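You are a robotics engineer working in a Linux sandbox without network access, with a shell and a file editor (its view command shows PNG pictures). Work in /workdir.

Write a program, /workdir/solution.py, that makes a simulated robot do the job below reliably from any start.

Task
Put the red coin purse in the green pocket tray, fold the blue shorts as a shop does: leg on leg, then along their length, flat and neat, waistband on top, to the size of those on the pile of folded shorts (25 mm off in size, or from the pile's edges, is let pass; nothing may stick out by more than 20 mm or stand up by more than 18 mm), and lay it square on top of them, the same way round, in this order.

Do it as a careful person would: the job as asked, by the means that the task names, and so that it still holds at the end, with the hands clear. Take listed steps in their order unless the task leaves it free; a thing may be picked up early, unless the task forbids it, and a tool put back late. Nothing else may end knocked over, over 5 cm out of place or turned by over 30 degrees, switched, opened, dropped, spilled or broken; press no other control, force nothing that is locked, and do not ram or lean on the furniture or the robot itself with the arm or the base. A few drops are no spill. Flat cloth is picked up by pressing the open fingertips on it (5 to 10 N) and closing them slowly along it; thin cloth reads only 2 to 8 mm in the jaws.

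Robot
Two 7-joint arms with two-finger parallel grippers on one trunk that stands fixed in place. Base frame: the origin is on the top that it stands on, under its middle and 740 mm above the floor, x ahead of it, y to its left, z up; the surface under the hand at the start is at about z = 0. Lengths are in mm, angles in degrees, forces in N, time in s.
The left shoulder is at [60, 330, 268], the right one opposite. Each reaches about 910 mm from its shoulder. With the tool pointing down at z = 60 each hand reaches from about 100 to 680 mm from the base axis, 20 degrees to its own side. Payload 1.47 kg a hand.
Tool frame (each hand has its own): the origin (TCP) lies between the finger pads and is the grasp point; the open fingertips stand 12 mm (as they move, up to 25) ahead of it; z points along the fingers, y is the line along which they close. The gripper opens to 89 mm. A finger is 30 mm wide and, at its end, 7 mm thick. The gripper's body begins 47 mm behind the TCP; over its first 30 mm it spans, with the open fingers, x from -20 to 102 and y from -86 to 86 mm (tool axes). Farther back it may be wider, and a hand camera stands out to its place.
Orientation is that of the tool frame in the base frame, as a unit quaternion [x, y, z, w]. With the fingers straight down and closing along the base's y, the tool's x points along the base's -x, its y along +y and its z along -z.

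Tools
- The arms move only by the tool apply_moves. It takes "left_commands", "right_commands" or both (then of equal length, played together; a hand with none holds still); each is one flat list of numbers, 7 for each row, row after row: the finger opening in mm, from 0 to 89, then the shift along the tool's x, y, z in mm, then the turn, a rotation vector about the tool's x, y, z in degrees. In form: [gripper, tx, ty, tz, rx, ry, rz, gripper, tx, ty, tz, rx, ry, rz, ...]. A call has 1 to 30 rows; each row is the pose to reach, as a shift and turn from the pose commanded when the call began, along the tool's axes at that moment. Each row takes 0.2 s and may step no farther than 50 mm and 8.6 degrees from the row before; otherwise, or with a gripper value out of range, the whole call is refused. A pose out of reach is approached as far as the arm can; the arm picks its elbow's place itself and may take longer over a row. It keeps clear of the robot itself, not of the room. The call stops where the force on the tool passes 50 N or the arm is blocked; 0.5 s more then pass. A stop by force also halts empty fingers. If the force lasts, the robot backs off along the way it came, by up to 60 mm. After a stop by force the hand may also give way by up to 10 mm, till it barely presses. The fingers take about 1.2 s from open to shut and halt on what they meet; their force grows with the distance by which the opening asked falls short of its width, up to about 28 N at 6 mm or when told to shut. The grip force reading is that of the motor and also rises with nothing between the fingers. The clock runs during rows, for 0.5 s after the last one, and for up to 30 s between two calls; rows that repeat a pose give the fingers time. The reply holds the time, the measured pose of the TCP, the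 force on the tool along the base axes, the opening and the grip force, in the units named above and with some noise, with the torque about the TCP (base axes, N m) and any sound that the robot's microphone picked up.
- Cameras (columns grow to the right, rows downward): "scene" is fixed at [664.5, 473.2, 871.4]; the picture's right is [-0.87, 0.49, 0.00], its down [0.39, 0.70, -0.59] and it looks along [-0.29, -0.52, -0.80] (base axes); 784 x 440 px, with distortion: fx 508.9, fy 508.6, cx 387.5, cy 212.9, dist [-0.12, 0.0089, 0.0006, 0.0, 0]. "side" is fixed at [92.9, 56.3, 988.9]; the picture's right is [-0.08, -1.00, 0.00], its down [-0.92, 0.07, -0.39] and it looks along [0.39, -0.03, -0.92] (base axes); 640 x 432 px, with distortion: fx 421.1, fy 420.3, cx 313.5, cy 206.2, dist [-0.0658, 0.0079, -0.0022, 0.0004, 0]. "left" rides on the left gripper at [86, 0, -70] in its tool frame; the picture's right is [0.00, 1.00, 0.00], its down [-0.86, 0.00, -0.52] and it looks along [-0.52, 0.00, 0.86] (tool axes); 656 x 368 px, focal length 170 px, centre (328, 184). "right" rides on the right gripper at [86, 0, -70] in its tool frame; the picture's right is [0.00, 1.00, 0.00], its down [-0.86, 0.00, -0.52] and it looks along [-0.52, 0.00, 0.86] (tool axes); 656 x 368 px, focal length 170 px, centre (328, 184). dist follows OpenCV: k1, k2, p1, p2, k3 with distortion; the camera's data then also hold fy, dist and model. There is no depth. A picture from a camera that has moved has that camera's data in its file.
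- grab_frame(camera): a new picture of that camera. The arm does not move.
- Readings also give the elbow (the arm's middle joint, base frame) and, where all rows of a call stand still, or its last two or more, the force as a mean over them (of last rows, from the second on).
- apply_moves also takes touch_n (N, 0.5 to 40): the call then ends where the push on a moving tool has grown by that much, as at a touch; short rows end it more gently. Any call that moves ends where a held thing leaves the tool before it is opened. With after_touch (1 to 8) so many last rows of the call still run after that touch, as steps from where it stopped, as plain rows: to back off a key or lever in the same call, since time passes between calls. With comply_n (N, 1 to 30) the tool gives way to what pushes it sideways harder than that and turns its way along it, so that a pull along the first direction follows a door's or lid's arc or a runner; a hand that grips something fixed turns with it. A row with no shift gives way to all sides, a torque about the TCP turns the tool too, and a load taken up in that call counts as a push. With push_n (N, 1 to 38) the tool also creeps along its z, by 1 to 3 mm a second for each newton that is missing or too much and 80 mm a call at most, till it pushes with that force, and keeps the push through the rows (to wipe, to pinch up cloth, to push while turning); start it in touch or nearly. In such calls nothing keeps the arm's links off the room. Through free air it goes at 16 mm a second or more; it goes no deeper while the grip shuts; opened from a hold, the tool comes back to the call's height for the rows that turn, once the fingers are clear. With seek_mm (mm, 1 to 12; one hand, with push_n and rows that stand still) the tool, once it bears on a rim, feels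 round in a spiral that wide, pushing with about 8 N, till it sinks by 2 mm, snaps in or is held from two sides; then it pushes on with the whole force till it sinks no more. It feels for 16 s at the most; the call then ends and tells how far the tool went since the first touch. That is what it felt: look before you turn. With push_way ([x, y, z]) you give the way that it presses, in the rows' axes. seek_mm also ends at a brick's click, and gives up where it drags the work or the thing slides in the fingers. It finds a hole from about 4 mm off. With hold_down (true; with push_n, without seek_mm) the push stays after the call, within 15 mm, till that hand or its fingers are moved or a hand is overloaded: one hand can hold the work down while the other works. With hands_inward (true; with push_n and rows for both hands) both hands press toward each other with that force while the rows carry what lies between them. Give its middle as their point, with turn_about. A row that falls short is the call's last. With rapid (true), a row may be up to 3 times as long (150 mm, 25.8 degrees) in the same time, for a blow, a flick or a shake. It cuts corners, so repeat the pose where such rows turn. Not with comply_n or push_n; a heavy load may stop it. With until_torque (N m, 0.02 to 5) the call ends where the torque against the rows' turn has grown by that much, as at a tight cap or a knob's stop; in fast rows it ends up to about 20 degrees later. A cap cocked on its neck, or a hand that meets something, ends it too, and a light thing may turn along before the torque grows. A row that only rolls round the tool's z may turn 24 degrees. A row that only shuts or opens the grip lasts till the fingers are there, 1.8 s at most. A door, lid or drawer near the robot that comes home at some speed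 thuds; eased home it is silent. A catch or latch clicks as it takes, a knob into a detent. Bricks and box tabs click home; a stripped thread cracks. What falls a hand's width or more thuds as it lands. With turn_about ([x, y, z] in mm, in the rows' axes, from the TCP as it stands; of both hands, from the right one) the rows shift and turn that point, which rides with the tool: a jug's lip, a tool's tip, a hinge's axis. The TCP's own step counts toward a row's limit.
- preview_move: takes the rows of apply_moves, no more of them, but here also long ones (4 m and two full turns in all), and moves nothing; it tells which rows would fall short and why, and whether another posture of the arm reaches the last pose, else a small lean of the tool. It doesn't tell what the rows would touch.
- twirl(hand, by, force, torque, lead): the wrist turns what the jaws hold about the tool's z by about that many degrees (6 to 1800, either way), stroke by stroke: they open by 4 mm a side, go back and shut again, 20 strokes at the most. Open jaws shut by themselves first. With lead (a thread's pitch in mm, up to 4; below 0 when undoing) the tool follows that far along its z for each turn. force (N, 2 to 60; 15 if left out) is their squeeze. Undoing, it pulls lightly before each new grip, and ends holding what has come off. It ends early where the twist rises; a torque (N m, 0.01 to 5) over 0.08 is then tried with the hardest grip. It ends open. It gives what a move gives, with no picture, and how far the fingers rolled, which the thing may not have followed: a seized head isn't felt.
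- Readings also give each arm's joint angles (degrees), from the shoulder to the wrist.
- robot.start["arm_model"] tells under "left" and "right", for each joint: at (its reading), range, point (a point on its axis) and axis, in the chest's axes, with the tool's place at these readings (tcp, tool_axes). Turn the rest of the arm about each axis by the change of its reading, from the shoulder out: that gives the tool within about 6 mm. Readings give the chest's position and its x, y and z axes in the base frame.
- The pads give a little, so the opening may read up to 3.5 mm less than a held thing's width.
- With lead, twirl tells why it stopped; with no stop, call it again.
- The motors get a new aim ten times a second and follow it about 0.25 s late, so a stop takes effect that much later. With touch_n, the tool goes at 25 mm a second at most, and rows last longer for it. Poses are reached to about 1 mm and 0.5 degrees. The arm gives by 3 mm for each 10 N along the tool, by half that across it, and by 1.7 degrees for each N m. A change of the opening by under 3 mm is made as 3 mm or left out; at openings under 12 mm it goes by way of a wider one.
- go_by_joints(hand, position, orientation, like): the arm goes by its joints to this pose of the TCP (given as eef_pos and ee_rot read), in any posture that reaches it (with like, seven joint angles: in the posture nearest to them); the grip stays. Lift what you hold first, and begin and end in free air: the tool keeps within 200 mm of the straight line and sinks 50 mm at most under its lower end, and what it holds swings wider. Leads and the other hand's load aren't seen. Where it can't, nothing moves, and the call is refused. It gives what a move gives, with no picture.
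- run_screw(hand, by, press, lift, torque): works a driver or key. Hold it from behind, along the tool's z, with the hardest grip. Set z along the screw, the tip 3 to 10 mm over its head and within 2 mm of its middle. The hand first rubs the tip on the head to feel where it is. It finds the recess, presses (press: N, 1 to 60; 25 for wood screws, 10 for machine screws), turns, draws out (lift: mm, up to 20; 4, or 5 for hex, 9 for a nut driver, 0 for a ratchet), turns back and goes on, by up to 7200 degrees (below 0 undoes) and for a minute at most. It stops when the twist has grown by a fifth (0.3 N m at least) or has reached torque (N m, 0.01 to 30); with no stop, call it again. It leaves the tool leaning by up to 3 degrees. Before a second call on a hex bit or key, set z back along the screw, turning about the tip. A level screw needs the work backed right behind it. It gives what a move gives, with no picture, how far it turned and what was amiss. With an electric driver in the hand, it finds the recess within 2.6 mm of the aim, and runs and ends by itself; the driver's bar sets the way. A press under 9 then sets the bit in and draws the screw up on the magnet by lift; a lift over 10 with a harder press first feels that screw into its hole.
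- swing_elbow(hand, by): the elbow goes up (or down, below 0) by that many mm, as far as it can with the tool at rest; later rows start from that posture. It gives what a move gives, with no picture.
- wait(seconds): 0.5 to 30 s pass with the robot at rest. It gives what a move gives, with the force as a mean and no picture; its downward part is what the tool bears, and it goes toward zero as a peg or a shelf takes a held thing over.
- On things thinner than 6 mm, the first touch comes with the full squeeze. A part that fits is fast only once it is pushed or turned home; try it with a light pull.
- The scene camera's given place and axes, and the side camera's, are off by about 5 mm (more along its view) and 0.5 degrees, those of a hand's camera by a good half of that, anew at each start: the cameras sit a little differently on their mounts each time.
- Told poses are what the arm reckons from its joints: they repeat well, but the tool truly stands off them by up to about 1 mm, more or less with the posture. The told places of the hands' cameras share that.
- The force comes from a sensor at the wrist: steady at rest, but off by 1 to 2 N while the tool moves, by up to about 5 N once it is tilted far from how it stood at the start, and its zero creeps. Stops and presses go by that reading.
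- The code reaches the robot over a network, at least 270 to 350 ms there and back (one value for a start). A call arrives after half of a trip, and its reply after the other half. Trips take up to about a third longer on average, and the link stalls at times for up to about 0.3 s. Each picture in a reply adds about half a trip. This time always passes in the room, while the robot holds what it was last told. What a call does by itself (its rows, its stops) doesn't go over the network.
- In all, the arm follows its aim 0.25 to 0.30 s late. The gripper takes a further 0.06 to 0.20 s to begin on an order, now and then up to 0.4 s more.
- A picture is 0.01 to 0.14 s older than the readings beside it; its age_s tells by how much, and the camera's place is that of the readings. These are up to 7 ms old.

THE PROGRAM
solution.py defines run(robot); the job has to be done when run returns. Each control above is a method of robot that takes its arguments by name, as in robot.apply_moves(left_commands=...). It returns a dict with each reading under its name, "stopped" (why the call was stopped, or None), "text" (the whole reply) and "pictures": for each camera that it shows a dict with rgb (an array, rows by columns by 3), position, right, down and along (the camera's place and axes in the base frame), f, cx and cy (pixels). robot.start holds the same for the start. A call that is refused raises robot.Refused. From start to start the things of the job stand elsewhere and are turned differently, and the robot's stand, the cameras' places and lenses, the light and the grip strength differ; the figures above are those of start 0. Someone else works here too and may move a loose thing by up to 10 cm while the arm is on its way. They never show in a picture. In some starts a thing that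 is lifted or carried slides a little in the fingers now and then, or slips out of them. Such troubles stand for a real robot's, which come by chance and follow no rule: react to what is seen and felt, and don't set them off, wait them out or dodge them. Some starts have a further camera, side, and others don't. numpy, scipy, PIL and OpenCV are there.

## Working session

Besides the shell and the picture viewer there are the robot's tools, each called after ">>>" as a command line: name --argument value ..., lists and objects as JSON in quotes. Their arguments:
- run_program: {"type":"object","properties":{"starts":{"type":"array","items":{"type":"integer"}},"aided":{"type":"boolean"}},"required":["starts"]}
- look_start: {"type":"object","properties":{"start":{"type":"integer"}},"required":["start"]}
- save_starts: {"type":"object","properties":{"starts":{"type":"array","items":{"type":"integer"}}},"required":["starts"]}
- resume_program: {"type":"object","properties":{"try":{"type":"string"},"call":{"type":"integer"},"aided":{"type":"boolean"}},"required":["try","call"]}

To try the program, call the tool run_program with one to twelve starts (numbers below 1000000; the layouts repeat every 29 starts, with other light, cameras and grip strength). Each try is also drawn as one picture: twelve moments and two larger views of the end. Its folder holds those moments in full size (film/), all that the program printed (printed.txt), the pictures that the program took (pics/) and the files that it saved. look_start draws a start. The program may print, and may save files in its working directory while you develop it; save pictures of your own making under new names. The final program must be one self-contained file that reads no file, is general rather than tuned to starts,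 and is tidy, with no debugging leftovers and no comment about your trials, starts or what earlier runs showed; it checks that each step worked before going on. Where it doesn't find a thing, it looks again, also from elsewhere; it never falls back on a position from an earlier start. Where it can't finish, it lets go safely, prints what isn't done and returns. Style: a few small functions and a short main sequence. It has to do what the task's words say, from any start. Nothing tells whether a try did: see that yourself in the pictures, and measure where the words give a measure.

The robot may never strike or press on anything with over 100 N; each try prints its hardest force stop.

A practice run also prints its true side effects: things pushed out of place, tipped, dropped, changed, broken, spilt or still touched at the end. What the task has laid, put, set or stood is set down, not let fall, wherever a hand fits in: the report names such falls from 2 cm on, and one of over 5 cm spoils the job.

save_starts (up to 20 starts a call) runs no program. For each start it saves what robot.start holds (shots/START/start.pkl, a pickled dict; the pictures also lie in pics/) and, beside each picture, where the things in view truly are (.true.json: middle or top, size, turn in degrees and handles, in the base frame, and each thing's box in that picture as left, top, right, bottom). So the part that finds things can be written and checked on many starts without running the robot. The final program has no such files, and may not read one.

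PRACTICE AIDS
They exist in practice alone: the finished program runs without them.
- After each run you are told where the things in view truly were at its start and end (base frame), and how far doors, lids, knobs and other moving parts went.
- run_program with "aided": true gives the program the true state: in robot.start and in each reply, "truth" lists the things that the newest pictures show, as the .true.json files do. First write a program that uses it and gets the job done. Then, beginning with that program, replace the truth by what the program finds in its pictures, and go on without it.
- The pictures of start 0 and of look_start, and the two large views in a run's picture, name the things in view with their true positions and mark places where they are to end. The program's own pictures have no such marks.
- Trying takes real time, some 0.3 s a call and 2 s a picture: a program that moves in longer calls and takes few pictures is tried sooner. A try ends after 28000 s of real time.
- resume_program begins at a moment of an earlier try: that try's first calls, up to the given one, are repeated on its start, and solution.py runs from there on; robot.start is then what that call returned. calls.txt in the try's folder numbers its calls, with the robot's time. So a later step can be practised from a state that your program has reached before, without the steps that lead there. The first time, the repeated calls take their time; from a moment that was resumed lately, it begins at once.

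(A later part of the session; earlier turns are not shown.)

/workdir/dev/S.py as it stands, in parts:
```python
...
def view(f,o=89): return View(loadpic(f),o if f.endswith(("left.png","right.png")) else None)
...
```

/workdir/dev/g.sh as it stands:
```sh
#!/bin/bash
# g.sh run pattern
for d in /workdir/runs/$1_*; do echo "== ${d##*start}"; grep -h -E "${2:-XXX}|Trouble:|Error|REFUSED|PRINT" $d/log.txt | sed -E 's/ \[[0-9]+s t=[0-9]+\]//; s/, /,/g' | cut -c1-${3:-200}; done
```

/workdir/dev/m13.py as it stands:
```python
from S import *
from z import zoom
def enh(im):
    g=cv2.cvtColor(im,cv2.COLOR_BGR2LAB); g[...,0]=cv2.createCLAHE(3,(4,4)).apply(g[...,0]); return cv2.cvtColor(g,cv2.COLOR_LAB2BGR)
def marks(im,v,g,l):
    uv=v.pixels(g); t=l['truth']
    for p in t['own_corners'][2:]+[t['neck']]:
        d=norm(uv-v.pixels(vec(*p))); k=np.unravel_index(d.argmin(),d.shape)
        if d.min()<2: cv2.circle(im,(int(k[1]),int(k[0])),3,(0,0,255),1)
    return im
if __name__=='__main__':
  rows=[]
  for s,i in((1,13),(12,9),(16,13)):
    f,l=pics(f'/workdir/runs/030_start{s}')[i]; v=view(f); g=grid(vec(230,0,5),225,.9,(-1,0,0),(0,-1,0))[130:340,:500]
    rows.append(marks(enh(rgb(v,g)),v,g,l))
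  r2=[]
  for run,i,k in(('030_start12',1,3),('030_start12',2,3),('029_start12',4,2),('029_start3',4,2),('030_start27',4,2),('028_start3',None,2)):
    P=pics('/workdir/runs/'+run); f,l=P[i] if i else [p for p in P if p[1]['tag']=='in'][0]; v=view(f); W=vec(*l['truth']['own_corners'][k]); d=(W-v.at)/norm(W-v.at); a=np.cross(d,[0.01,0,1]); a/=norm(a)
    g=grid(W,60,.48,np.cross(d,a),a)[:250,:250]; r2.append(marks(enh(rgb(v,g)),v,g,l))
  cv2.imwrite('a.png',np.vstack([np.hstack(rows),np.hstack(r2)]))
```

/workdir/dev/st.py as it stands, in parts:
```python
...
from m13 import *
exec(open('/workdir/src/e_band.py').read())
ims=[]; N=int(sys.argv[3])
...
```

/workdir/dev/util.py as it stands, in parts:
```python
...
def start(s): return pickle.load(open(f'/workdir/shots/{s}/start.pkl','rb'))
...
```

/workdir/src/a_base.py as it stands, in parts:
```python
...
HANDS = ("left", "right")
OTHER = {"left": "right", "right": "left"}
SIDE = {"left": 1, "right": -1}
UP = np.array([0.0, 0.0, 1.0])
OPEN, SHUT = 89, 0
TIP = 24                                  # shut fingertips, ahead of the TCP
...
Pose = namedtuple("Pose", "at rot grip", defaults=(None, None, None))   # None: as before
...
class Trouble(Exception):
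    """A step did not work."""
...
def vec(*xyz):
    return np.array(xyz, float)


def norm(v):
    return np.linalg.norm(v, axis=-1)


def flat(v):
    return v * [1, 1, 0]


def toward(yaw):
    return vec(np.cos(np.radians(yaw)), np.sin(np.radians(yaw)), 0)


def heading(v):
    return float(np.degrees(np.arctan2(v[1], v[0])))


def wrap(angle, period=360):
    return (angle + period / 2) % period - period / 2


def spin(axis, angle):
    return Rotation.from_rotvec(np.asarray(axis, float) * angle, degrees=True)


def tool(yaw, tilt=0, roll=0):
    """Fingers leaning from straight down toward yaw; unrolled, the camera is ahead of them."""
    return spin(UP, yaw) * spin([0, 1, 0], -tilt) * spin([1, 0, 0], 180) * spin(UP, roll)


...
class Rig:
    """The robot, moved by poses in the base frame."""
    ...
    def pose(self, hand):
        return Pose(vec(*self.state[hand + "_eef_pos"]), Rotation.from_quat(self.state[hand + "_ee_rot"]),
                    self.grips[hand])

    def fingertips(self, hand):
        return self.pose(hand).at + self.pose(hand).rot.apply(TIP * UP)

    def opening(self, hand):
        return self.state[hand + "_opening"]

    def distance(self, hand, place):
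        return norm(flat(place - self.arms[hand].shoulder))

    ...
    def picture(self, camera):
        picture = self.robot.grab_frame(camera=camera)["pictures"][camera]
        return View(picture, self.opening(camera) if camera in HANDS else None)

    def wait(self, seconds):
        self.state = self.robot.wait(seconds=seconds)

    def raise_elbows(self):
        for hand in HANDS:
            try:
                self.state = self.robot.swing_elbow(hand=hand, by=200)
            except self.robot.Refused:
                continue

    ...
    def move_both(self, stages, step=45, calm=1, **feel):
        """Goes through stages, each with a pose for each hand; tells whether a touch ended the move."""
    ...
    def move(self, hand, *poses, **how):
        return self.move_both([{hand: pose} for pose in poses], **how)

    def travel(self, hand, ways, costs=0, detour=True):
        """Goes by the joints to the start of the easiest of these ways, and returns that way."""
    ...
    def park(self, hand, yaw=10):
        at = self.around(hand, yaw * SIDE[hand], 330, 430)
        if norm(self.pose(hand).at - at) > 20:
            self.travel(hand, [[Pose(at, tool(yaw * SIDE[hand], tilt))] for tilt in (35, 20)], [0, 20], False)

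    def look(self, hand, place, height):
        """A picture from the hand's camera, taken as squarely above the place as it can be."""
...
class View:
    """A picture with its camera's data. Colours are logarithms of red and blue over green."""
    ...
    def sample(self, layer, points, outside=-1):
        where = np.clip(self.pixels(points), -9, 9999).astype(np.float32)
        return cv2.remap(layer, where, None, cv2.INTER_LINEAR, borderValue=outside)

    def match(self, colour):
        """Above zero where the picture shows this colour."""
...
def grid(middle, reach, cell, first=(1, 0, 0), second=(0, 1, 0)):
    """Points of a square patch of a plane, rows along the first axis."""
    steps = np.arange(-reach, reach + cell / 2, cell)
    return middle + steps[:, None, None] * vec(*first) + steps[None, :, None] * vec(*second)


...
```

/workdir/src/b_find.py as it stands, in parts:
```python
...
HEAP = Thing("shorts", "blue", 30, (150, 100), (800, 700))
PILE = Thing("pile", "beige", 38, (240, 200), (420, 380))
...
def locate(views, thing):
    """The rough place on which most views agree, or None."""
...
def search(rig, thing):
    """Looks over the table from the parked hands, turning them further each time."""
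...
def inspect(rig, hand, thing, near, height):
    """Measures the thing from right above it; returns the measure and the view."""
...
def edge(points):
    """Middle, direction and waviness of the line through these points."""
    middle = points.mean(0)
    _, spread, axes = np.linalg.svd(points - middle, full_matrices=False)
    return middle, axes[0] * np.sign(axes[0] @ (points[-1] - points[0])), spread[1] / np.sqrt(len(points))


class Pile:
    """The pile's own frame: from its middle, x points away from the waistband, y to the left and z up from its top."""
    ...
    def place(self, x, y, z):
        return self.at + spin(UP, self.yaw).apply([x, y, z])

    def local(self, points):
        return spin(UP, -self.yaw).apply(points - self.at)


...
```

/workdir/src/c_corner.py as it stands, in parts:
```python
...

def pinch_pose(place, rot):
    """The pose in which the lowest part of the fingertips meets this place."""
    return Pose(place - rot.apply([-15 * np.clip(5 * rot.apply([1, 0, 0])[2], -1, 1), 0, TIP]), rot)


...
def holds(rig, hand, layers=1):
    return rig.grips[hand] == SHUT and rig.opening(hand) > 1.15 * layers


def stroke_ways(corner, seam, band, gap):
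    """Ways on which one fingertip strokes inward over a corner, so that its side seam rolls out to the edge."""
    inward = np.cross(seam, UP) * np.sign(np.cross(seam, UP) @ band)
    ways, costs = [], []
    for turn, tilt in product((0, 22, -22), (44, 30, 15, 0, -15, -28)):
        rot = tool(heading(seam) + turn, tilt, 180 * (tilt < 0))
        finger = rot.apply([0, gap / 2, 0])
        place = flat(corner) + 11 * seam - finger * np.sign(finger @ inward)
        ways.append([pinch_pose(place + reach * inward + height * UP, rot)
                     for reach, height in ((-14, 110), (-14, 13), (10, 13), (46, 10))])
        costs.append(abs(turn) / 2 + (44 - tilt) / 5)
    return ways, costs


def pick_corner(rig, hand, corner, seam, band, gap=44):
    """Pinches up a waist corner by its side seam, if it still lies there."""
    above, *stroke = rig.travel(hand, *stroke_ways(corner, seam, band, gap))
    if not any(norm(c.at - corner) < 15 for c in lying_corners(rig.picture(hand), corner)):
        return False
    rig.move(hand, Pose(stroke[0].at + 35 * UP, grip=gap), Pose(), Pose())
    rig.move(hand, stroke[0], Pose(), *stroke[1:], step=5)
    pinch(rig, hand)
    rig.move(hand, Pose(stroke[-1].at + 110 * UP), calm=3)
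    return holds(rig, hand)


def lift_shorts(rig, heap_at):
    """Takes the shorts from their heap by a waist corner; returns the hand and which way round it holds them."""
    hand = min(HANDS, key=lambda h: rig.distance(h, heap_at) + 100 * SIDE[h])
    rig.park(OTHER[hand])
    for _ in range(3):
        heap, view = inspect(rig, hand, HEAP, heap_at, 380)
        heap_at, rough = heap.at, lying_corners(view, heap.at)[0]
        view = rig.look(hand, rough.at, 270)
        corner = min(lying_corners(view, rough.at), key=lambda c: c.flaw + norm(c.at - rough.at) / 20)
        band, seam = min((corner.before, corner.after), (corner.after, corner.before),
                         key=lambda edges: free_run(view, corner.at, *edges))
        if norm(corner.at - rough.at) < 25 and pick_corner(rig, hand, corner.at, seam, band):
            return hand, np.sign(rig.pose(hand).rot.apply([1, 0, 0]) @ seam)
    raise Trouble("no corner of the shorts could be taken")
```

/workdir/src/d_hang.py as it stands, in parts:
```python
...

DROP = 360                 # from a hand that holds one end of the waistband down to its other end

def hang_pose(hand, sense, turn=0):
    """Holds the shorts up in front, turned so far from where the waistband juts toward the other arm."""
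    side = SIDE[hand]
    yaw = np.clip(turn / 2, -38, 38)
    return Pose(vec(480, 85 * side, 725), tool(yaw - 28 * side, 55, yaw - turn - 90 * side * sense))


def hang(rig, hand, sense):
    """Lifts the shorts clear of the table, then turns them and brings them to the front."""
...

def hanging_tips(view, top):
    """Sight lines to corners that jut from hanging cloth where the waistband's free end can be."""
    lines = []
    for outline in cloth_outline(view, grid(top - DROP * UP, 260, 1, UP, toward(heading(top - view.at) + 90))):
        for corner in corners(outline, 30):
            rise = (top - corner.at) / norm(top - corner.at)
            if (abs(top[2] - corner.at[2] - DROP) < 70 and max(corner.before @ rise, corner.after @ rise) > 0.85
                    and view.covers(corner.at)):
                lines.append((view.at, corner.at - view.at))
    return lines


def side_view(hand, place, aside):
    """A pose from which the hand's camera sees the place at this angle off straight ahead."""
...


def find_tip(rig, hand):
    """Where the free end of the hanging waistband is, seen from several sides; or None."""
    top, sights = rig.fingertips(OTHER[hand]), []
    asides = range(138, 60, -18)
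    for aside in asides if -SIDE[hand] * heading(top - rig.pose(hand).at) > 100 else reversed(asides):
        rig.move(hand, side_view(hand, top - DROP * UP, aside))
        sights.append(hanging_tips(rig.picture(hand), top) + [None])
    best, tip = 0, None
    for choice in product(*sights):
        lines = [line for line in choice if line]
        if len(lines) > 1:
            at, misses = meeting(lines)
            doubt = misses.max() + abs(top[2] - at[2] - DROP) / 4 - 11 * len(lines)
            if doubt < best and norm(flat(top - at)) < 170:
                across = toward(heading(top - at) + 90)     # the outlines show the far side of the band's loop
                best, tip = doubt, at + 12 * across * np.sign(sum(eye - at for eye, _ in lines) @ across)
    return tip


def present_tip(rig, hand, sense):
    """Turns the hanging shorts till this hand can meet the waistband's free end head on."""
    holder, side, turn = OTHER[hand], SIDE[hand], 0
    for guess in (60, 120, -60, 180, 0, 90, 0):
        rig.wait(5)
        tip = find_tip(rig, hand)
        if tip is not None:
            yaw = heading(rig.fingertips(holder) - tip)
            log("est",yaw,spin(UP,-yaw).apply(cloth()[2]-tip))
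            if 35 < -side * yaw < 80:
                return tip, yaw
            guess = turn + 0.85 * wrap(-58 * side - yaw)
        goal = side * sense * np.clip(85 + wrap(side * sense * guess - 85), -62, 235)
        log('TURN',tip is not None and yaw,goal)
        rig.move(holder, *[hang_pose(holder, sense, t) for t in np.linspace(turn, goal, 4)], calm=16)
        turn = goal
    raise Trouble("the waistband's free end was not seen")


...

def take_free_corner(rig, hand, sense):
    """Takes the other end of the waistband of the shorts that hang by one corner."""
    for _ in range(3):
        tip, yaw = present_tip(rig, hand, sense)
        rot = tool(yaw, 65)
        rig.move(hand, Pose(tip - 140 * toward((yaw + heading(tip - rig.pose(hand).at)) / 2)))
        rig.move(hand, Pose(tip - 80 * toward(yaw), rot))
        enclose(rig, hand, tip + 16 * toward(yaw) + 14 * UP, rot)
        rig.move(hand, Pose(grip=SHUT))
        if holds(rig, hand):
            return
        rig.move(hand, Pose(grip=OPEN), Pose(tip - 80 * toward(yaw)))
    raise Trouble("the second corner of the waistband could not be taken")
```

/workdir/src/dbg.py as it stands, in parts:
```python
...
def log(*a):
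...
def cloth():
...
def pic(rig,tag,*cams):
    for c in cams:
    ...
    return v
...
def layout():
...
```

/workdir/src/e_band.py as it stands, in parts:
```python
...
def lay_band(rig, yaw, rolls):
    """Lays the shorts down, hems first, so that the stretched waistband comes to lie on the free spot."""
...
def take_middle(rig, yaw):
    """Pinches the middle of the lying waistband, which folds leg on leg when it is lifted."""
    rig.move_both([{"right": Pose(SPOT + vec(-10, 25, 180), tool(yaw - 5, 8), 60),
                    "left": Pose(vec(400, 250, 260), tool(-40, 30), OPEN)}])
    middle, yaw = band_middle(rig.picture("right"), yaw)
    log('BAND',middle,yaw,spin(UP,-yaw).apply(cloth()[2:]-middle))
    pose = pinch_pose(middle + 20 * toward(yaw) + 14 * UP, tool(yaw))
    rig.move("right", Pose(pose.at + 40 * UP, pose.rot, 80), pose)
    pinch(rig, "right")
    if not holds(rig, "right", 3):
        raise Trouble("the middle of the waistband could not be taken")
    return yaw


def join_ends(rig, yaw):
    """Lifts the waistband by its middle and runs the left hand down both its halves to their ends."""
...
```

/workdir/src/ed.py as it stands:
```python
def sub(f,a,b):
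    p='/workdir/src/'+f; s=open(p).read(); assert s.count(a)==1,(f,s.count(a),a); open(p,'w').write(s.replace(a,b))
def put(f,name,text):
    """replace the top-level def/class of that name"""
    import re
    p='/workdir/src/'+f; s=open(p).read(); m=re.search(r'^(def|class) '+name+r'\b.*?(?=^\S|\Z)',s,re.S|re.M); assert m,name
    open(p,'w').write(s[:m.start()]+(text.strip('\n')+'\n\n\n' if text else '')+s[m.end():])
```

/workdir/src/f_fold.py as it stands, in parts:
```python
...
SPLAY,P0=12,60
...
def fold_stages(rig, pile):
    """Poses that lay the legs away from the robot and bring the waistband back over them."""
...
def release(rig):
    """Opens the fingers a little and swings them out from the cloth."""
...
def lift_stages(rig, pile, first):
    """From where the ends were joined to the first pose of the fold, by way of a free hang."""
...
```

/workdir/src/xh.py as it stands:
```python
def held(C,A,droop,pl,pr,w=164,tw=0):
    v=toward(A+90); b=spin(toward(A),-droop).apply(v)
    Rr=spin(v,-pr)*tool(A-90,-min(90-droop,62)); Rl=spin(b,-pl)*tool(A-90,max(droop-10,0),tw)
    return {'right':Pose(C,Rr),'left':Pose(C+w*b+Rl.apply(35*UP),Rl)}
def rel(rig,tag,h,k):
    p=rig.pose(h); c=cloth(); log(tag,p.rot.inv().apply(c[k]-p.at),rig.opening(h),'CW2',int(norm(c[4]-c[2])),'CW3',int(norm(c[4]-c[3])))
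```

View /workdir/dev/a.png

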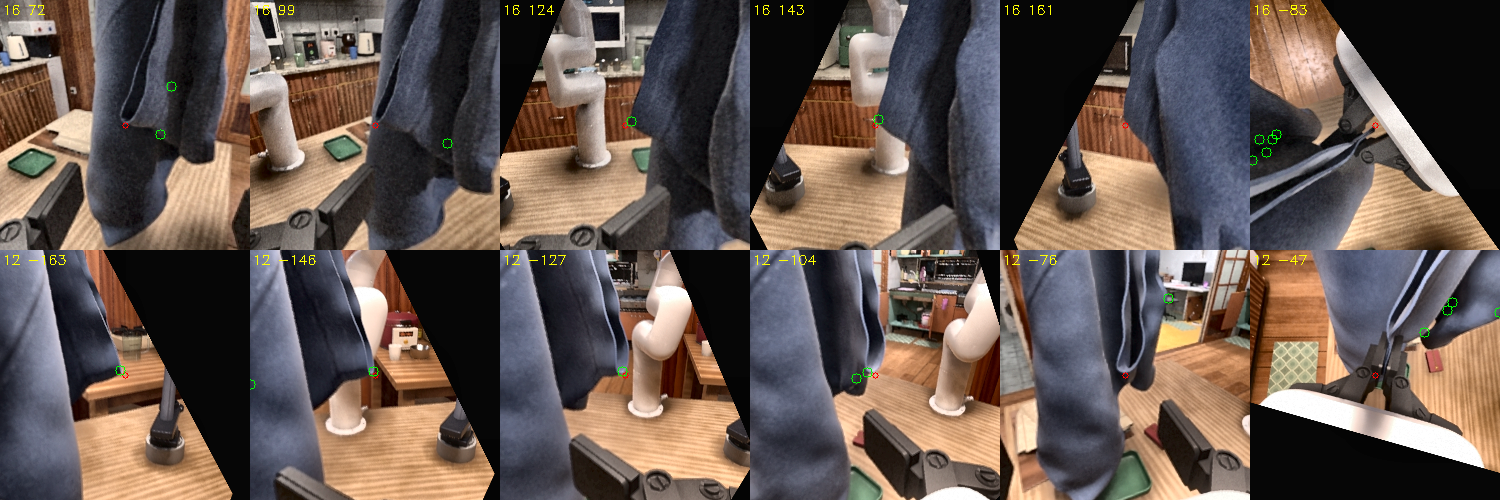

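```bash
cd /workdir/src; cp d_hang.py old/d_hang_064.py; python3 - <<'E'
from ed import *
sub('d_hang.py','DROP = 360                 # from a hand that holds one end of the waistband down to its other end','WAIST = 374                # from fingertips at one end of the waistband to its other end\nDROP = 360                 # how far down that end hangs')
put('d_hang.py','hanging_tips','''
def band_evidence(view, top, tips):
    """For each place, how well the line from the top down to it follows the waistband's light edges."""
    def along(layer, points, blur):
        return cv2.GaussianBlur(np.mean([view.sample(layer, p, 0) for p in points], 0), (0, 0), blur)

    blue = cv2.GaussianBlur(view.match("blue"), (0, 0), 1.2) > 0
    ridge = view.light - np.maximum(np.roll(view.light, 3, 1), np.roll(view.light, -3, 1))
    ridge, air = np.clip(ridge - 0.05, 0, 0.25) * blue * view.sight, ~blue * view.sight * (view.light > 3.4)
    line = np.linspace(top + 0.72 * (tips - top), top + 0.97 * (tips - top), 12)
    beyond = [top + 1.05 * (tips - top), line[-3] + 22 * flat(tips - top) / (norm(flat(tips - top))[..., None] + 1)]
    return np.sqrt(0.002 + along(ridge, line, 4)) - 0.15 * along(air, line, 2) + 0.04 * along(air, beyond, 3)
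''')
put('d_hang.py','find_tip','''
def find_tip(rig, hand):
    """The likeliest place of the hanging waistband's free end, seen from several sides, and its evidence."""
    top, asides, evidence = rig.fingertips(OTHER[hand]), range(138, 60, -18), 0
    off = grid(vec(0, 0, 0), 150, 2)
    tips = top + off - np.sqrt(WAIST ** 2 - norm(off) ** 2)[..., None] * UP
    for aside in asides if -SIDE[hand] * heading(top - rig.pose(hand).at) > 100 else reversed(asides):
        rig.move(hand, side_view(hand, top - DROP * UP, aside))
        evidence += band_evidence(rig.picture(hand), top, tips) / len(asides)
    facing = np.degrees(np.arctan2(SIDE[hand] * off[..., 1], -off[..., 0]))
    evidence *= (np.abs(norm(off) - 98) < 48) & (np.abs(facing - 73) < 53)
    return tips.reshape(-1, 3)[evidence.argmax()], evidence.max()
''')
put('d_hang.py','present_tip','''
def present_tip(rig, hand, sense, turn):
    """Turns the hanging shorts till this hand can meet the waistband's free end head on."""
    holder, side = OTHER[hand], SIDE[hand]
    for trial, guess in enumerate((55, 110, -50, 0, 55, 20, 0)):
        rig.wait(5)
        tip, evidence = find_tip(rig, hand)
        yaw = heading(rig.fingertips(holder) - tip)
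        log("EST",turn,yaw,float(evidence*1000),spin(UP,-yaw).apply(cloth()[2]-tip))
        if evidence > 0.135 - 0.008 * trial:
            if 35 < -side * yaw < 88 + 12 * trial:
                return tip, yaw, turn
            guess = turn + 1.3 * wrap(-65 * side - yaw)
        goal = side * sense * np.clip(side * sense * guess, -62, 235)
        rig.move(holder, *[hang_pose(holder, sense, t) for t in np.linspace(turn, goal, 4)], calm=16)
        turn = goal
    raise Trouble("the waistband's free end was not seen")
''')
put('d_hang.py','enclose','')
put('d_hang.py','take_free_corner','''
def take_free_corner(rig, hand, sense):
    """Takes the other end of the waistband of the shorts that hang by one corner, and no other cloth with it."""
    turn = 0
    for depth in (6, -4, 12):
        tip, yaw, turn = present_tip(rig, hand, sense, turn)
        before = Pose(tip - 80 * toward(yaw) + 16 * UP, tool(yaw, 65), 76)
        rig.move(hand, Pose(tip - 140 * toward((yaw + heading(tip - rig.pose(hand).at)) / 2)), before)
        rig.move(hand, Pose(before.at + (80 + depth) * toward(yaw)), step=30)
        rig.move(hand, Pose(grip=SHUT)); pic(rig,'shut',hand); rel(rig,'GRIP',hand,2)
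        if holds(rig, hand) and rig.opening(hand) < 5.5:
            return
        rig.move(hand, Pose(grip=76))
        rig.move(hand, before)
    raise Trouble("the second corner of the waistband could not be taken")
''')
put('c_corner.py','stroke_ways','''
def stroke_ways(corner, seam, band):
    """Ways on which one fingertip strokes inward over a corner, so that its side seam rolls out to the edge."""
    inward = np.cross(seam, UP) * np.sign(np.cross(seam, UP) @ band)
    ways, costs = [], []
    for turn, tilt in product((0, 22, -22), (44, 30, 15, 0, -15, -28)):
        rot = tool(heading(seam) + turn, tilt, 180 * (tilt < 0))
        finger = rot.apply([0, 0.5, 0]) * np.sign(rot.apply([0, 1, 0]) @ inward)
        ways.append([pinch_pose(flat(corner) + 11 * seam + reach * inward - gap * finger + height * UP, rot, gap)
                     for reach, height, gap in ((20, 110, 16), (-14, 14, 16), (10, 13, 40), (46, 10, 44))])
        costs.append(abs(turn) / 2 + (44 - tilt) / 3)
    return ways, costs
''')
sub('c_corner.py','def pinch_pose(place, rot):','def pinch_pose(place, rot, gap):')
sub('c_corner.py','0, TIP]), rot)','0, TIP]), rot, gap)')
sub('c_corner.py','seam, band, gap=44):','seam, band):')
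sub('c_corner.py','stroke_ways(corner, seam, band, gap))','stroke_ways(corner, seam, band))')
sub('c_corner.py','rig.move(hand, Pose(stroke[0].at + 35 * UP, grip=gap), Pose(), Pose())','rig.move(hand, above, Pose(), Pose(), Pose(stroke[0].at + 35 * UP), Pose())')
sub('e_band.py','''tool(yaw))
    rig.move("right", Pose(pose.at + 40 * UP, pose.rot, 80), pose)''','''tool(yaw), 80)
    rig.move("right", pose._replace(at=pose.at + 40 * UP), pose)''')
sub('f_fold.py','out / 3','out / 2.3')
E
cat >> xh.py <<'E'
def result(rig,pile,tag='END'):
    t=TRUTH['blue shorts']; b=pile.local(np.array(t['corners']))
    log(tag,pile.local(cloth()),'box',b.min(0)[:2],b.max(0)[:2],'top',t['top_z'])
def truepile():
    t=TRUTH['folded beige shorts']; p=Pile.__new__(Pile); p.at=flat(vec(*t['centre']))+38*UP; p.yaw=wrap(t['yaw']-90); p.size=vec(274,304,0); p.at=p.place(0,-3,0); return p
E
cat > x5.py <<'E'
def run(robot):
    global P0
    rig=Rig(robot); P0=(105,70)[layout() in(12,14,20,17)]
    views=[View(p,rig.opening(n) if n in HANDS else None) for n,p in robot.start['pictures'].items()]
    at=locate(views,PILE); at=search(rig,PILE) if at is None else at
    h=min(HANDS,key=lambda h:rig.distance(h,at)); rig.park(OTHER[h])
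    pile=Pile(inspect(rig,h,PILE,at,380)[0])
    h,sense=lift_shorts(rig,locate(views,HEAP)); o=OTHER[h]; t0=vec(*TRUTH['green pocket tray']['centre'])
    rig.travel(o,[[side_view(o,hang_pose(h,1).at-DROP*UP,a) for a in(102,120)]])
    hang(rig,h,sense)
    take_free_corner(rig,o,sense)
    yaw=np.clip(heading(t0),-18,0)
    lay_band(rig,yaw,{o:0,h:90+90*sense})
    join_ends(rig,take_middle(rig,yaw)); pic(rig,'zip','left'); p=rig.pose('left'); log('WTOOL',p.rot.inv().apply(cloth()[2:]-p.at),rig.opening('left'))
    st=fold_stages(rig,pile); up=lift_stages(rig,pile,st[0])
    if P0<90: P0=25; up[:2]=lift_stages(rig,pile,st[0])[:2]
    rig.move_both(up,calm=6); rig.raise_elbows(); rig.wait(3)
    pic(rig,'hang','scene'); result(rig,pile,'HANG')
    rig.move_both(st[1:4],step=25,calm=3); rig.raise_elbows(); pic(rig,'turn','scene'); result(rig,pile,'TURN')
    rig.move_both(st[4:],step=25); release(rig)
    rig.park('left'); rig.robot.tag='top'; rig.look('right',pile.at,330); pic(rig,'end','scene'); result(rig,pile)
    log('TRAY',vec(*TRUTH['green pocket tray']['centre'])-t0)
E
./mk x5.py
```

```text
(no output)
```

>>> run_program --starts '[0,1,2,9,12,14,17,19,20]' --aided true

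```text
start 0: the program ran to its end; ended at 150 s after 65 calls; force stops 0; side effects: none; picture: runs/067_start0/film.png
truly, at the start (base frame, mm): red coin purse middle [443.0, -11.0, 10.0], turned 171.0 degrees; din dish top [364.0, 203.0, 4.0], turned 165.0 degrees; blue shorts middle [676.0, -215.0, 34.0], its own corners (two of the hem, then the upper outer ends) [[723.0, -214.0, 1.0], [683.0, -90.0, 1.0], [582.0, -116.0, 5.0], [592.0, -266.0, 2.0]], the middle of its top edge [638.0, -146.0, 1.0], 18% lying open; green pocket tray middle [364.0, 203.0, 11.0], turned 165.0 degrees; folded beige shorts middle [619.0, 225.0, 30.0], turned 91.0 degrees; folded grey shorts middle [638.0, 239.0, 14.0], turned 88.0 degrees; linen board middle [621.0, 229.0, 3.0], turned 90.0 degrees
truly, at the end (base frame, mm): red coin purse middle [443.0, -11.0, 10.0], turned 171.0 degrees; din dish top [364.0, 203.0, 4.0], turned 165.0 degrees; blue shorts middle [616.0, 234.0, 51.0], its own corners (two of the hem, then the upper outer ends) [[534.0, 348.0, 37.0], [646.0, 416.0, -14.0], [455.0, 231.0, 35.0], [491.0, 259.0, 44.0]], the middle of its top edge [485.0, 67.0, 43.0], 33% lying open; folded beige shorts middle [619.0, 225.0, 30.0], turned 91.0 degrees; folded grey shorts middle [638.0, 239.0, 14.0], turned 88.0 degrees; linen board middle [621.0, 229.0, 3.0], turned 90.0 degrees; green pocket tray middle [364.0, 203.0, 11.0], turned 165.0 degrees

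start 1: the program ran to its end; ended at 19 s after 10 calls; force stops 0; side effects: none; picture: runs/067_start1/film.png
truly, at the start (base frame, mm): red coin purse middle [208.0, -128.0, 10.0], turned 142.0 degrees; din dish top [370.0, 121.0, 4.0], turned 149.0 degrees; blue shorts middle [295.0, -381.0, 34.0], its own corners (two of the hem, then the upper outer ends) [[320.0, -421.0, 1.0], [405.0, -323.0, 1.0], [331.0, -250.0, 6.0], [208.0, -336.0, 2.0]], the middle of its top edge [334.0, -313.0, 1.0], 18% lying open; folded beige shorts middle [517.0, -83.0, 30.0], turned 44.0 degrees; folded grey shorts middle [539.0, -88.0, 14.0], turned 41.0 degrees; linen board middle [522.0, -82.0, 3.0], turned 43.0 degrees; green pocket tray middle [370.0, 121.0, 11.0], turned 149.0 degrees
truly, at the end (base frame, mm): red coin purse middle [208.0, -128.0, 10.0], turned 142.0 degrees; din dish top [370.0, 121.0, 4.0], turned 149.0 degrees; blue shorts middle [295.0, -381.0, 34.0], its own corners (two of the hem, then the upper outer ends) [[320.0, -421.0, 1.0], [405.0, -323.0, 1.0], [331.0, -250.0, 6.0], [208.0, -336.0, 2.0]], the middle of its top edge [334.0, -313.0, 1.0], 18% lying open; folded beige shorts middle [517.0, -83.0, 30.0], turned 44.0 degrees; folded grey shorts middle [539.0, -88.0, 14.0], turned 41.0 degrees; linen board middle [522.0, -82.0, 3.0], turned 43.0 degrees

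start 2: the program ran to its end; ended at 187 s after 76 calls; force stops 0; side effects: none; picture: runs/067_start2/film.png
truly, at the start (base frame, mm): red coin purse middle [323.0, -221.0, 10.0], turned 144.0 degrees; din dish top [438.0, 50.0, 4.0], turned 126.0 degrees; blue shorts middle [325.0, -497.0, 34.0], its own corners (two of the hem, then the upper outer ends) [[351.0, -536.0, 1.0], [434.0, -436.0, 1.0], [357.0, -365.0, 5.0], [237.0, -455.0, 2.0]], the middle of its top edge [362.0, -428.0, 1.0], 18% lying open; green pocket tray middle [438.0, 50.0, 11.0], turned 126.0 degrees; folded beige shorts middle [599.0, -144.0, 30.0], turned 50.0 degrees; folded grey shorts middle [620.0, -147.0, 14.0], turned 48.0 degrees; linen board middle [604.0, -142.0, 3.0], turned 49.0 degrees
truly, at the end (base frame, mm): red coin purse middle [323.0, -221.0, 10.0], turned 144.0 degrees; din dish top [438.0, 50.0, 4.0], turned 126.0 degrees; blue shorts middle [595.0, -146.0, 52.0], its own corners (two of the hem, then the upper outer ends) [[648.0, 17.0, 38.0], [729.0, -13.0, 3.0], [469.0, -30.0, 36.0], [497.0, -36.0, 31.0]], the middle of its top edge [383.0, -186.0, 47.0], 34% lying open; folded beige shorts middle [599.0, -144.0, 30.0], turned 50.0 degrees; folded grey shorts middle [620.0, -147.0, 14.0], turned 48.0 degrees; linen board middle [604.0, -142.0, 3.0], turned 49.0 degrees; green pocket tray middle [438.0, 50.0, 11.0], turned 126.0 degrees

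start 9: the program ran to its end; ended at 158 s after 68 calls; force stops 0; side effects: din shorts is still touched; picture: runs/067_start9/film.png
truly, at the start (base frame, mm): red coin purse middle [280.0, -371.0, 10.0], turned 152.0 degrees; din dish top [370.0, -146.0, 4.0], turned 143.0 degrees; blue shorts middle [264.0, -629.0, 34.0], its own corners (two of the hem, then the upper outer ends) [[294.0, -665.0, 1.0], [364.0, -555.0, 1.0], [279.0, -494.0, 5.0], [171.0, -597.0, 2.0]], the middle of its top edge [292.0, -556.0, 1.0], 18% lying open; green pocket tray middle [370.0, -146.0, 11.0], turned 143.0 degrees
truly, at the end (base frame, mm): red coin purse middle [280.0, -371.0, 10.0], turned 152.0 degrees; din dish top [370.0, -146.0, 4.0], turned 143.0 degrees; blue shorts middle [658.0, -246.0, 242.0], its own corners (two of the hem, then the upper outer ends) [[694.0, -195.0, 346.0], [674.0, -172.0, 3.0], [630.0, -204.0, 381.0], [643.0, -199.0, 378.0]], the middle of its top edge [540.0, -199.0, 294.0], 10% lying open; folded beige shorts middle [551.0, -325.0, 30.0], turned 44.0 degrees; folded grey shorts middle [573.0, -331.0, 14.0], turned 41.0 degrees; linen board middle [556.0, -324.0, 3.0], turned 42.0 degrees

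start 12: the program ran to its end; ended at 159 s after 64 calls; force stops 0; side effects: none; picture: runs/067_start12/film.png
truly, at the start (base frame, mm): red coin purse middle [381.0, -217.0, 10.0], turned 143.0 degrees; din dish top [463.0, -66.0, 4.0], turned 125.0 degrees; blue shorts middle [375.0, -540.0, 34.0], its own corners (two of the hem, then the upper outer ends) [[389.0, -584.0, 1.0], [496.0, -511.0, 1.0], [442.0, -422.0, 5.0], [302.0, -475.0, 2.0]], the middle of its top edge [429.0, -484.0, 1.0], 18% lying open; green pocket tray middle [463.0, -66.0, 11.0], turned 125.0 degrees; folded beige shorts middle [666.0, -202.0, 30.0], turned 48.0 degrees; folded grey shorts middle [688.0, -206.0, 14.0], turned 46.0 degrees; linen board middle [670.0, -201.0, 3.0], turned 47.0 degrees
truly, at the end (base frame, mm): red coin purse middle [381.0, -217.0, 10.0], turned 143.0 degrees; din dish top [463.0, -65.0, 4.0], turned 125.0 degrees; blue shorts middle [658.0, -213.0, 54.0], its own corners (two of the hem, then the upper outer ends) [[683.0, -72.0, 46.0], [773.0, -86.0, 25.0], [547.0, -84.0, 44.0], [579.0, -87.0, 36.0]], the middle of its top edge [454.0, -223.0, 43.0], 32% lying open; folded beige shorts middle [666.0, -202.0, 30.0], turned 48.0 degrees; folded grey shorts middle [688.0, -206.0, 14.0], turned 46.0 degrees; linen board middle [670.0, -201.0, 3.0], turned 47.0 degrees; green pocket tray middle [463.0, -65.0, 11.0], turned 125.0 degrees

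start 14: the program ran to its end; ended at 166 s after 67 calls; force stops 0; side effects: none; picture: runs/067_start14/film.png
truly, at the start (base frame, mm): red coin purse middle [485.0, -38.0, 10.0], turned -164.0 degrees; din dish top [382.0, 175.0, 4.0], turned 180.0 degrees; blue shorts middle [681.0, -211.0, 34.0], its own corners (two of the hem, then the upper outer ends) [[727.0, -218.0, 1.0], [709.0, -89.0, 1.0], [605.0, -97.0, 5.0], [589.0, -246.0, 2.0]], the middle of its top edge [655.0, -137.0, 1.0], 18% lying open; green pocket tray middle [382.0, 175.0, 11.0], turned 180.0 degrees; folded beige shorts middle [617.0, 209.0, 30.0], turned 91.0 degrees; folded grey shorts middle [635.0, 224.0, 14.0], turned 88.0 degrees; linen board middle [619.0, 213.0, 3.0], turned 90.0 degrees
truly, at the end (base frame, mm): red coin purse middle [485.0, -38.0, 10.0], turned -164.0 degrees; din dish top [382.0, 175.0, 4.0], turned 180.0 degrees; blue shorts middle [603.0, 198.0, 52.0], its own corners (two of the hem, then the upper outer ends) [[557.0, 345.0, 47.0], [622.0, 332.0, 42.0], [446.0, 247.0, 27.0], [461.0, 248.0, 5.0]], the middle of its top edge [449.0, 70.0, 12.0], 29% lying open; folded beige shorts middle [617.0, 209.0, 30.0], turned 91.0 degrees; folded grey shorts middle [635.0, 224.0, 14.0], turned 88.0 degrees; linen board middle [619.0, 213.0, 3.0], turned 90.0 degrees; green pocket tray middle [382.0, 175.0, 11.0], turned 180.0 degrees

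start 17: the program ran to its end; ended at 194 s after 80 calls; force stops 0; side effects: din shorts is still touched; picture: runs/067_start17/film.png
truly, at the start (base frame, mm): red coin purse middle [237.0, -163.0, 10.0], turned 149.0 degrees; din dish top [370.0, 65.0, 4.0], turned 125.0 degrees; blue shorts middle [262.0, -485.0, 34.0], its own corners (two of the hem, then the upper outer ends) [[292.0, -520.0, 1.0], [362.0, -411.0, 1.0], [278.0, -350.0, 5.0], [169.0, -453.0, 2.0]], the middle of its top edge [291.0, -412.0, 1.0], 18% lying open; folded beige shorts middle [519.0, -139.0, 30.0], turned 48.0 degrees; green pocket tray middle [370.0, 65.0, 11.0], turned 125.0 degrees; folded grey shorts middle [541.0, -143.0, 14.0], turned 45.0 degrees; linen board middle [524.0, -138.0, 3.0], turned 46.0 degrees
truly, at the end (base frame, mm): red coin purse middle [230.0, -176.0, 10.0], turned 154.0 degrees; din dish top [370.0, 65.0, 4.0], turned 125.0 degrees; blue shorts middle [606.0, -44.0, 202.0], its own corners (two of the hem, then the upper outer ends) [[595.0, 52.0, 2.0], [640.0, 1.0, 1.0], [595.0, -8.0, 421.0], [615.0, -4.0, 413.0]], the middle of its top edge [589.0, 14.0, 296.0], 12% lying open; folded beige shorts middle [519.0, -139.0, 30.0], turned 48.0 degrees; folded grey shorts middle [541.0, -143.0, 14.0], turned 45.0 degrees; linen board middle [524.0, -138.0, 3.0], turned 46.0 degrees

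start 19: the program ran to its end; ended at 161 s after 65 calls; force stops 0; side effects: none; picture: runs/067_start19/film.png
truly, at the start (base frame, mm): red coin purse middle [289.0, -393.0, 10.0], turned 109.0 degrees; din dish top [383.0, -159.0, 4.0], turned 123.0 degrees; blue shorts middle [270.0, -654.0, 34.0], its own corners (two of the hem, then the upper outer ends) [[280.0, -700.0, 1.0], [394.0, -636.0, 1.0], [348.0, -543.0, 5.0], [203.0, -583.0, 2.0]], the middle of its top edge [330.0, -604.0, 1.0], 18% lying open; green pocket tray middle [383.0, -159.0, 11.0], turned 123.0 degrees; folded beige shorts middle [571.0, -310.0, 30.0], turned 46.0 degrees; folded grey shorts middle [595.0, -313.0, 14.0], turned 43.0 degrees; linen board middle [576.0, -309.0, 3.0], turned 45.0 degrees
truly, at the end (base frame, mm): red coin purse middle [245.0, -351.0, 10.0], turned 110.0 degrees; din dish top [383.0, -159.0, 4.0], turned 123.0 degrees; blue shorts middle [578.0, -304.0, 52.0], its own corners (two of the hem, then the upper outer ends) [[654.0, -141.0, 28.0], [681.0, -182.0, 8.0], [464.0, -190.0, 50.0], [471.0, -189.0, 29.0]], the middle of its top edge [361.0, -333.0, 49.0], 31% lying open; folded beige shorts middle [571.0, -310.0, 30.0], turned 46.0 degrees; folded grey shorts middle [595.0, -313.0, 14.0], turned 43.0 degrees; linen board middle [576.0, -309.0, 3.0], turned 45.0 degrees; green pocket tray middle [383.0, -159.0, 11.0], turned 123.0 degrees

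start 20: the program ran to its end; ended at 137 s after 51 calls; force stops 0; side effects: din shorts is still touched; picture: runs/067_start20/film.png
truly, at the start (base frame, mm): red coin purse middle [322.0, -308.0, 10.0], turned 124.0 degrees; din dish top [377.0, -142.0, 4.0], turned 143.0 degrees; blue shorts middle [304.0, -615.0, 34.0], its own corners (two of the hem, then the upper outer ends) [[320.0, -659.0, 1.0], [424.0, -581.0, 1.0], [367.0, -494.0, 5.0], [229.0, -552.0, 2.0]], the middle of its top edge [357.0, -557.0, 1.0], 18% lying open; green pocket tray middle [377.0, -142.0, 11.0], turned 143.0 degrees; folded beige shorts middle [596.0, -276.0, 30.0], turned 43.0 degrees; folded grey shorts middle [617.0, -283.0, 14.0], turned 41.0 degrees; linen board middle [600.0, -275.0, 3.0], turned 42.0 degrees
truly, at the end (base frame, mm): red coin purse middle [322.0, -308.0, 10.0], turned 124.0 degrees; din dish top [377.0, -142.0, 4.0], turned 143.0 degrees; blue shorts middle [537.0, -65.0, 266.0], its own corners (two of the hem, then the upper outer ends) [[446.0, -76.0, 2.0], [614.0, -40.0, 8.0], [569.0, 77.0, 432.0], [574.0, 78.0, 412.0]], the middle of its top edge [521.0, -50.0, 536.0], 12% lying open
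```

```bash
cd /workdir/dev; ./g.sh 067 "^(EST|GRIP|BAND|TENT|WTOOL|HANG|END|TRAY)" 150; sed -i "s#^exec(open('/workdir/src/e_band.py').read())##" st.py; python3 st.py '067_*' hang,top 300 6
```

```text
== 0
EST 0 -60.62 185.72 [-3,16,-2]
GRIP [-27,-3,3] 3.1 CW2 189 CW3 195
BAND [218,19,0] 4.2 [[12,189,8],[-6,-180,18],[-4,2,2]]
TENT [[-70,-8,-167],[-25,-39,-184],[-20,-2,3]] 7.6
WTOOL [[-11,-2,-40],[-26,1,4],[168,1,-34]] 4.8
HANG [[-79,125,19],[-39,202,63],[-135,134,451],[-97,160,450],[-148,-12,503]] box [-148,-63] [12,221] top 547.0
END [[-87,127,-1],[26,194,-52],[-168,12,-3],[-131,39,6],[-140,-153,5]] box [-140,-153] [125,198] top 81.0
TRAY [0,0,0]
== 1
<run_path>.Trouble: a hand could not reach its place
== 12
EST 0 -57.25 183.69 [-9,30,-2]
GRIP [-31,1,-13] 3.2 CW2 193 CW3 194
BAND [210,29,0] -2.07 [[17,189,6],[-3,-182,19],[-2,-2,2]]
TENT [[-62,-13,-171],[-30,-22,-187],[-20,-4,2]] 8.1
WTOOL [[-19,-1,-28],[-32,4,4],[162,4,-30]] 6.4
HANG [[-71,97,37],[-8,158,64],[-100,150,505],[-72,163,489],[-123,-10,539]] box [-123,-94] [-4,189] top 586.0
END [[-72,111,8],[5,161,-13],[-165,11,6],[-139,30,-2],[-142,-154,5]] box [-142,-154] [127,165] top 80.0
TRAY [0,1,0]
== 14
EST 0 -58.09 170.03 [-4,30,-1]
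GRIP [-24,-3,3] 3.6 CW2 188 CW3 195
BAND [229,17,0] 2.3 [[4,188,9],[-13,-174,19],[-5,1,2]]
TENT [[-49,-8,-178],[-33,-40,-179],[-22,-2,3]] 7.7
WTOOL [[-18,-3,-18],[-17,9,-9],[168,1,-35]] 6.5
HANG [[-68,145,51],[1,139,54],[-97,150,503],[-92,151,490],[-133,-16,541]] box [-133,-60] [6,191] top 580.0
END [[-58,139,9],[7,126,4],[-169,41,-11],[-154,42,-33],[-166,-136,-26]] box [-169,-136] [116,127] top 87.0
TRAY [0,0,0]
== 17
EST 0 -36.16 112.31 [90,87,3]
EST 55.0 -100.55 154.49 [-18,13,7]
EST 62.0 -90.35 170.81 [-13,7,7]
GRIP [-19,0,-11] 3.6 CW2 192 CW3 177
BAND [223,-15,0] 7.54 [[-11,185,6],[-4,-166,37],[-4,-3,2]]
TENT [[-34,32,-176],[-32,0,-178],[-25,-2,-5]] 7.9
WTOOL [[-15,1,-9],[-24,3,7],[158,2,-36]] 5.3
HANG [[-80,100,36],[-16,137,48],[-88,143,502],[-78,160,493],[-130,-7,536]] box [-95,-112] [-2,167] top 581.0
<run_path>.Trouble: stopped in row 8 (right hand): the held thing left the tool; the commanded pose is now the measured one
== 19
EST 0 -47.18 191.79 [-13,20,3]
GRIP [-24,-7,-16] 4.8 CW2 186 CW3 194
BAND [226,32,0] -13.42 [[-3,191,13],[-1,-179,18],[-3,8,2]]
TENT [[-59,1,-172],[-46,-28,-177],[-19,4,0]] 9.7
WTOOL [[-16,-3,-19],[-20,-1,-19],[165,-3,-32]] 6.0
HANG [[-61,181,41],[-7,181,46],[-114,142,459],[-115,146,457],[-147,-13,511]] box [-149,-26] [15,193] top 550.0
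END [[-62,182,-10],[-14,171,-30],[-163,13,12],[-159,19,-9],[-136,-161,11]] box [-136,-161] [110,193] top 92.0
TRAY [0,0,0]
== 2
EST 0 -124.36 123.23 [-9,2,2]
EST 55.0 -91.32 166.84 [2,-5,4]
GRIP [-21,1,-11] 3.5 CW2 192 CW3 187
BAND [217,3,0] 7.07 [[11,193,7],[-1,-179,18],[0,0,2]]
TENT [[-59,42,-170],[-48,-6,-174],[-17,0,-1]] 7.9
WTOOL [[-16,0,-32],[-25,4,-7],[165,1,-30]] 5.9
HANG [[-63,146,29],[-30,204,60],[-125,140,462],[-105,158,459],[-141,-14,511]] box [-141,-62] [-24,215] top 555.0
END [[-64,160,0],[17,189,-35],[-171,10,-2],[-146,23,-7],[-137,-165,9]] box [-137,-165] [116,192] top 86.0
TRAY [0,0,0]
== 20
EST 0 -52.38 179.44 [-4,12,-1]
GRIP [-25,-3,9] 4.1 CW2 190 CW3 193
BAND [237,25,0] -15.08 [[-10,181,8],[-10,-179,15],[0,-1,2]]
TENT [[-50,10,-171],[-36,-30,-179],[-15,-2,3]] 6.0
WTOOL [[-10,-2,-20],[-20,1,-2],[169,2,-28]] 6.9
<run_path>.Trouble: a hand could not reach its place
== 9
EST 0 -96.3 178.21 [-15,7,1]
EST 40.69 -52.31 209.64 [-17,8,3]
GRIP [-23,1,2] 4.0 CW2 191 CW3 186
BAND [224,24,0] -7.47 [[29,187,27],[7,-180,18],[11,-4,6]]
TENT [[-47,9,-175],[-49,-28,-165],[-7,-6,-2]] 9.9
WTOOL [[-14,-2,-12],[-22,0,-4],[166,6,-19]] 7.1
HANG [[-69,181,421],[-23,182,45],[-107,137,461],[-101,148,458],[-136,-18,503]] box [-136,-46] [-1,199] top 550.0
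<run_path>.Trouble: stopped in row 8 (right hand): the held thing left the tool; the commanded pose is now the measured one
```

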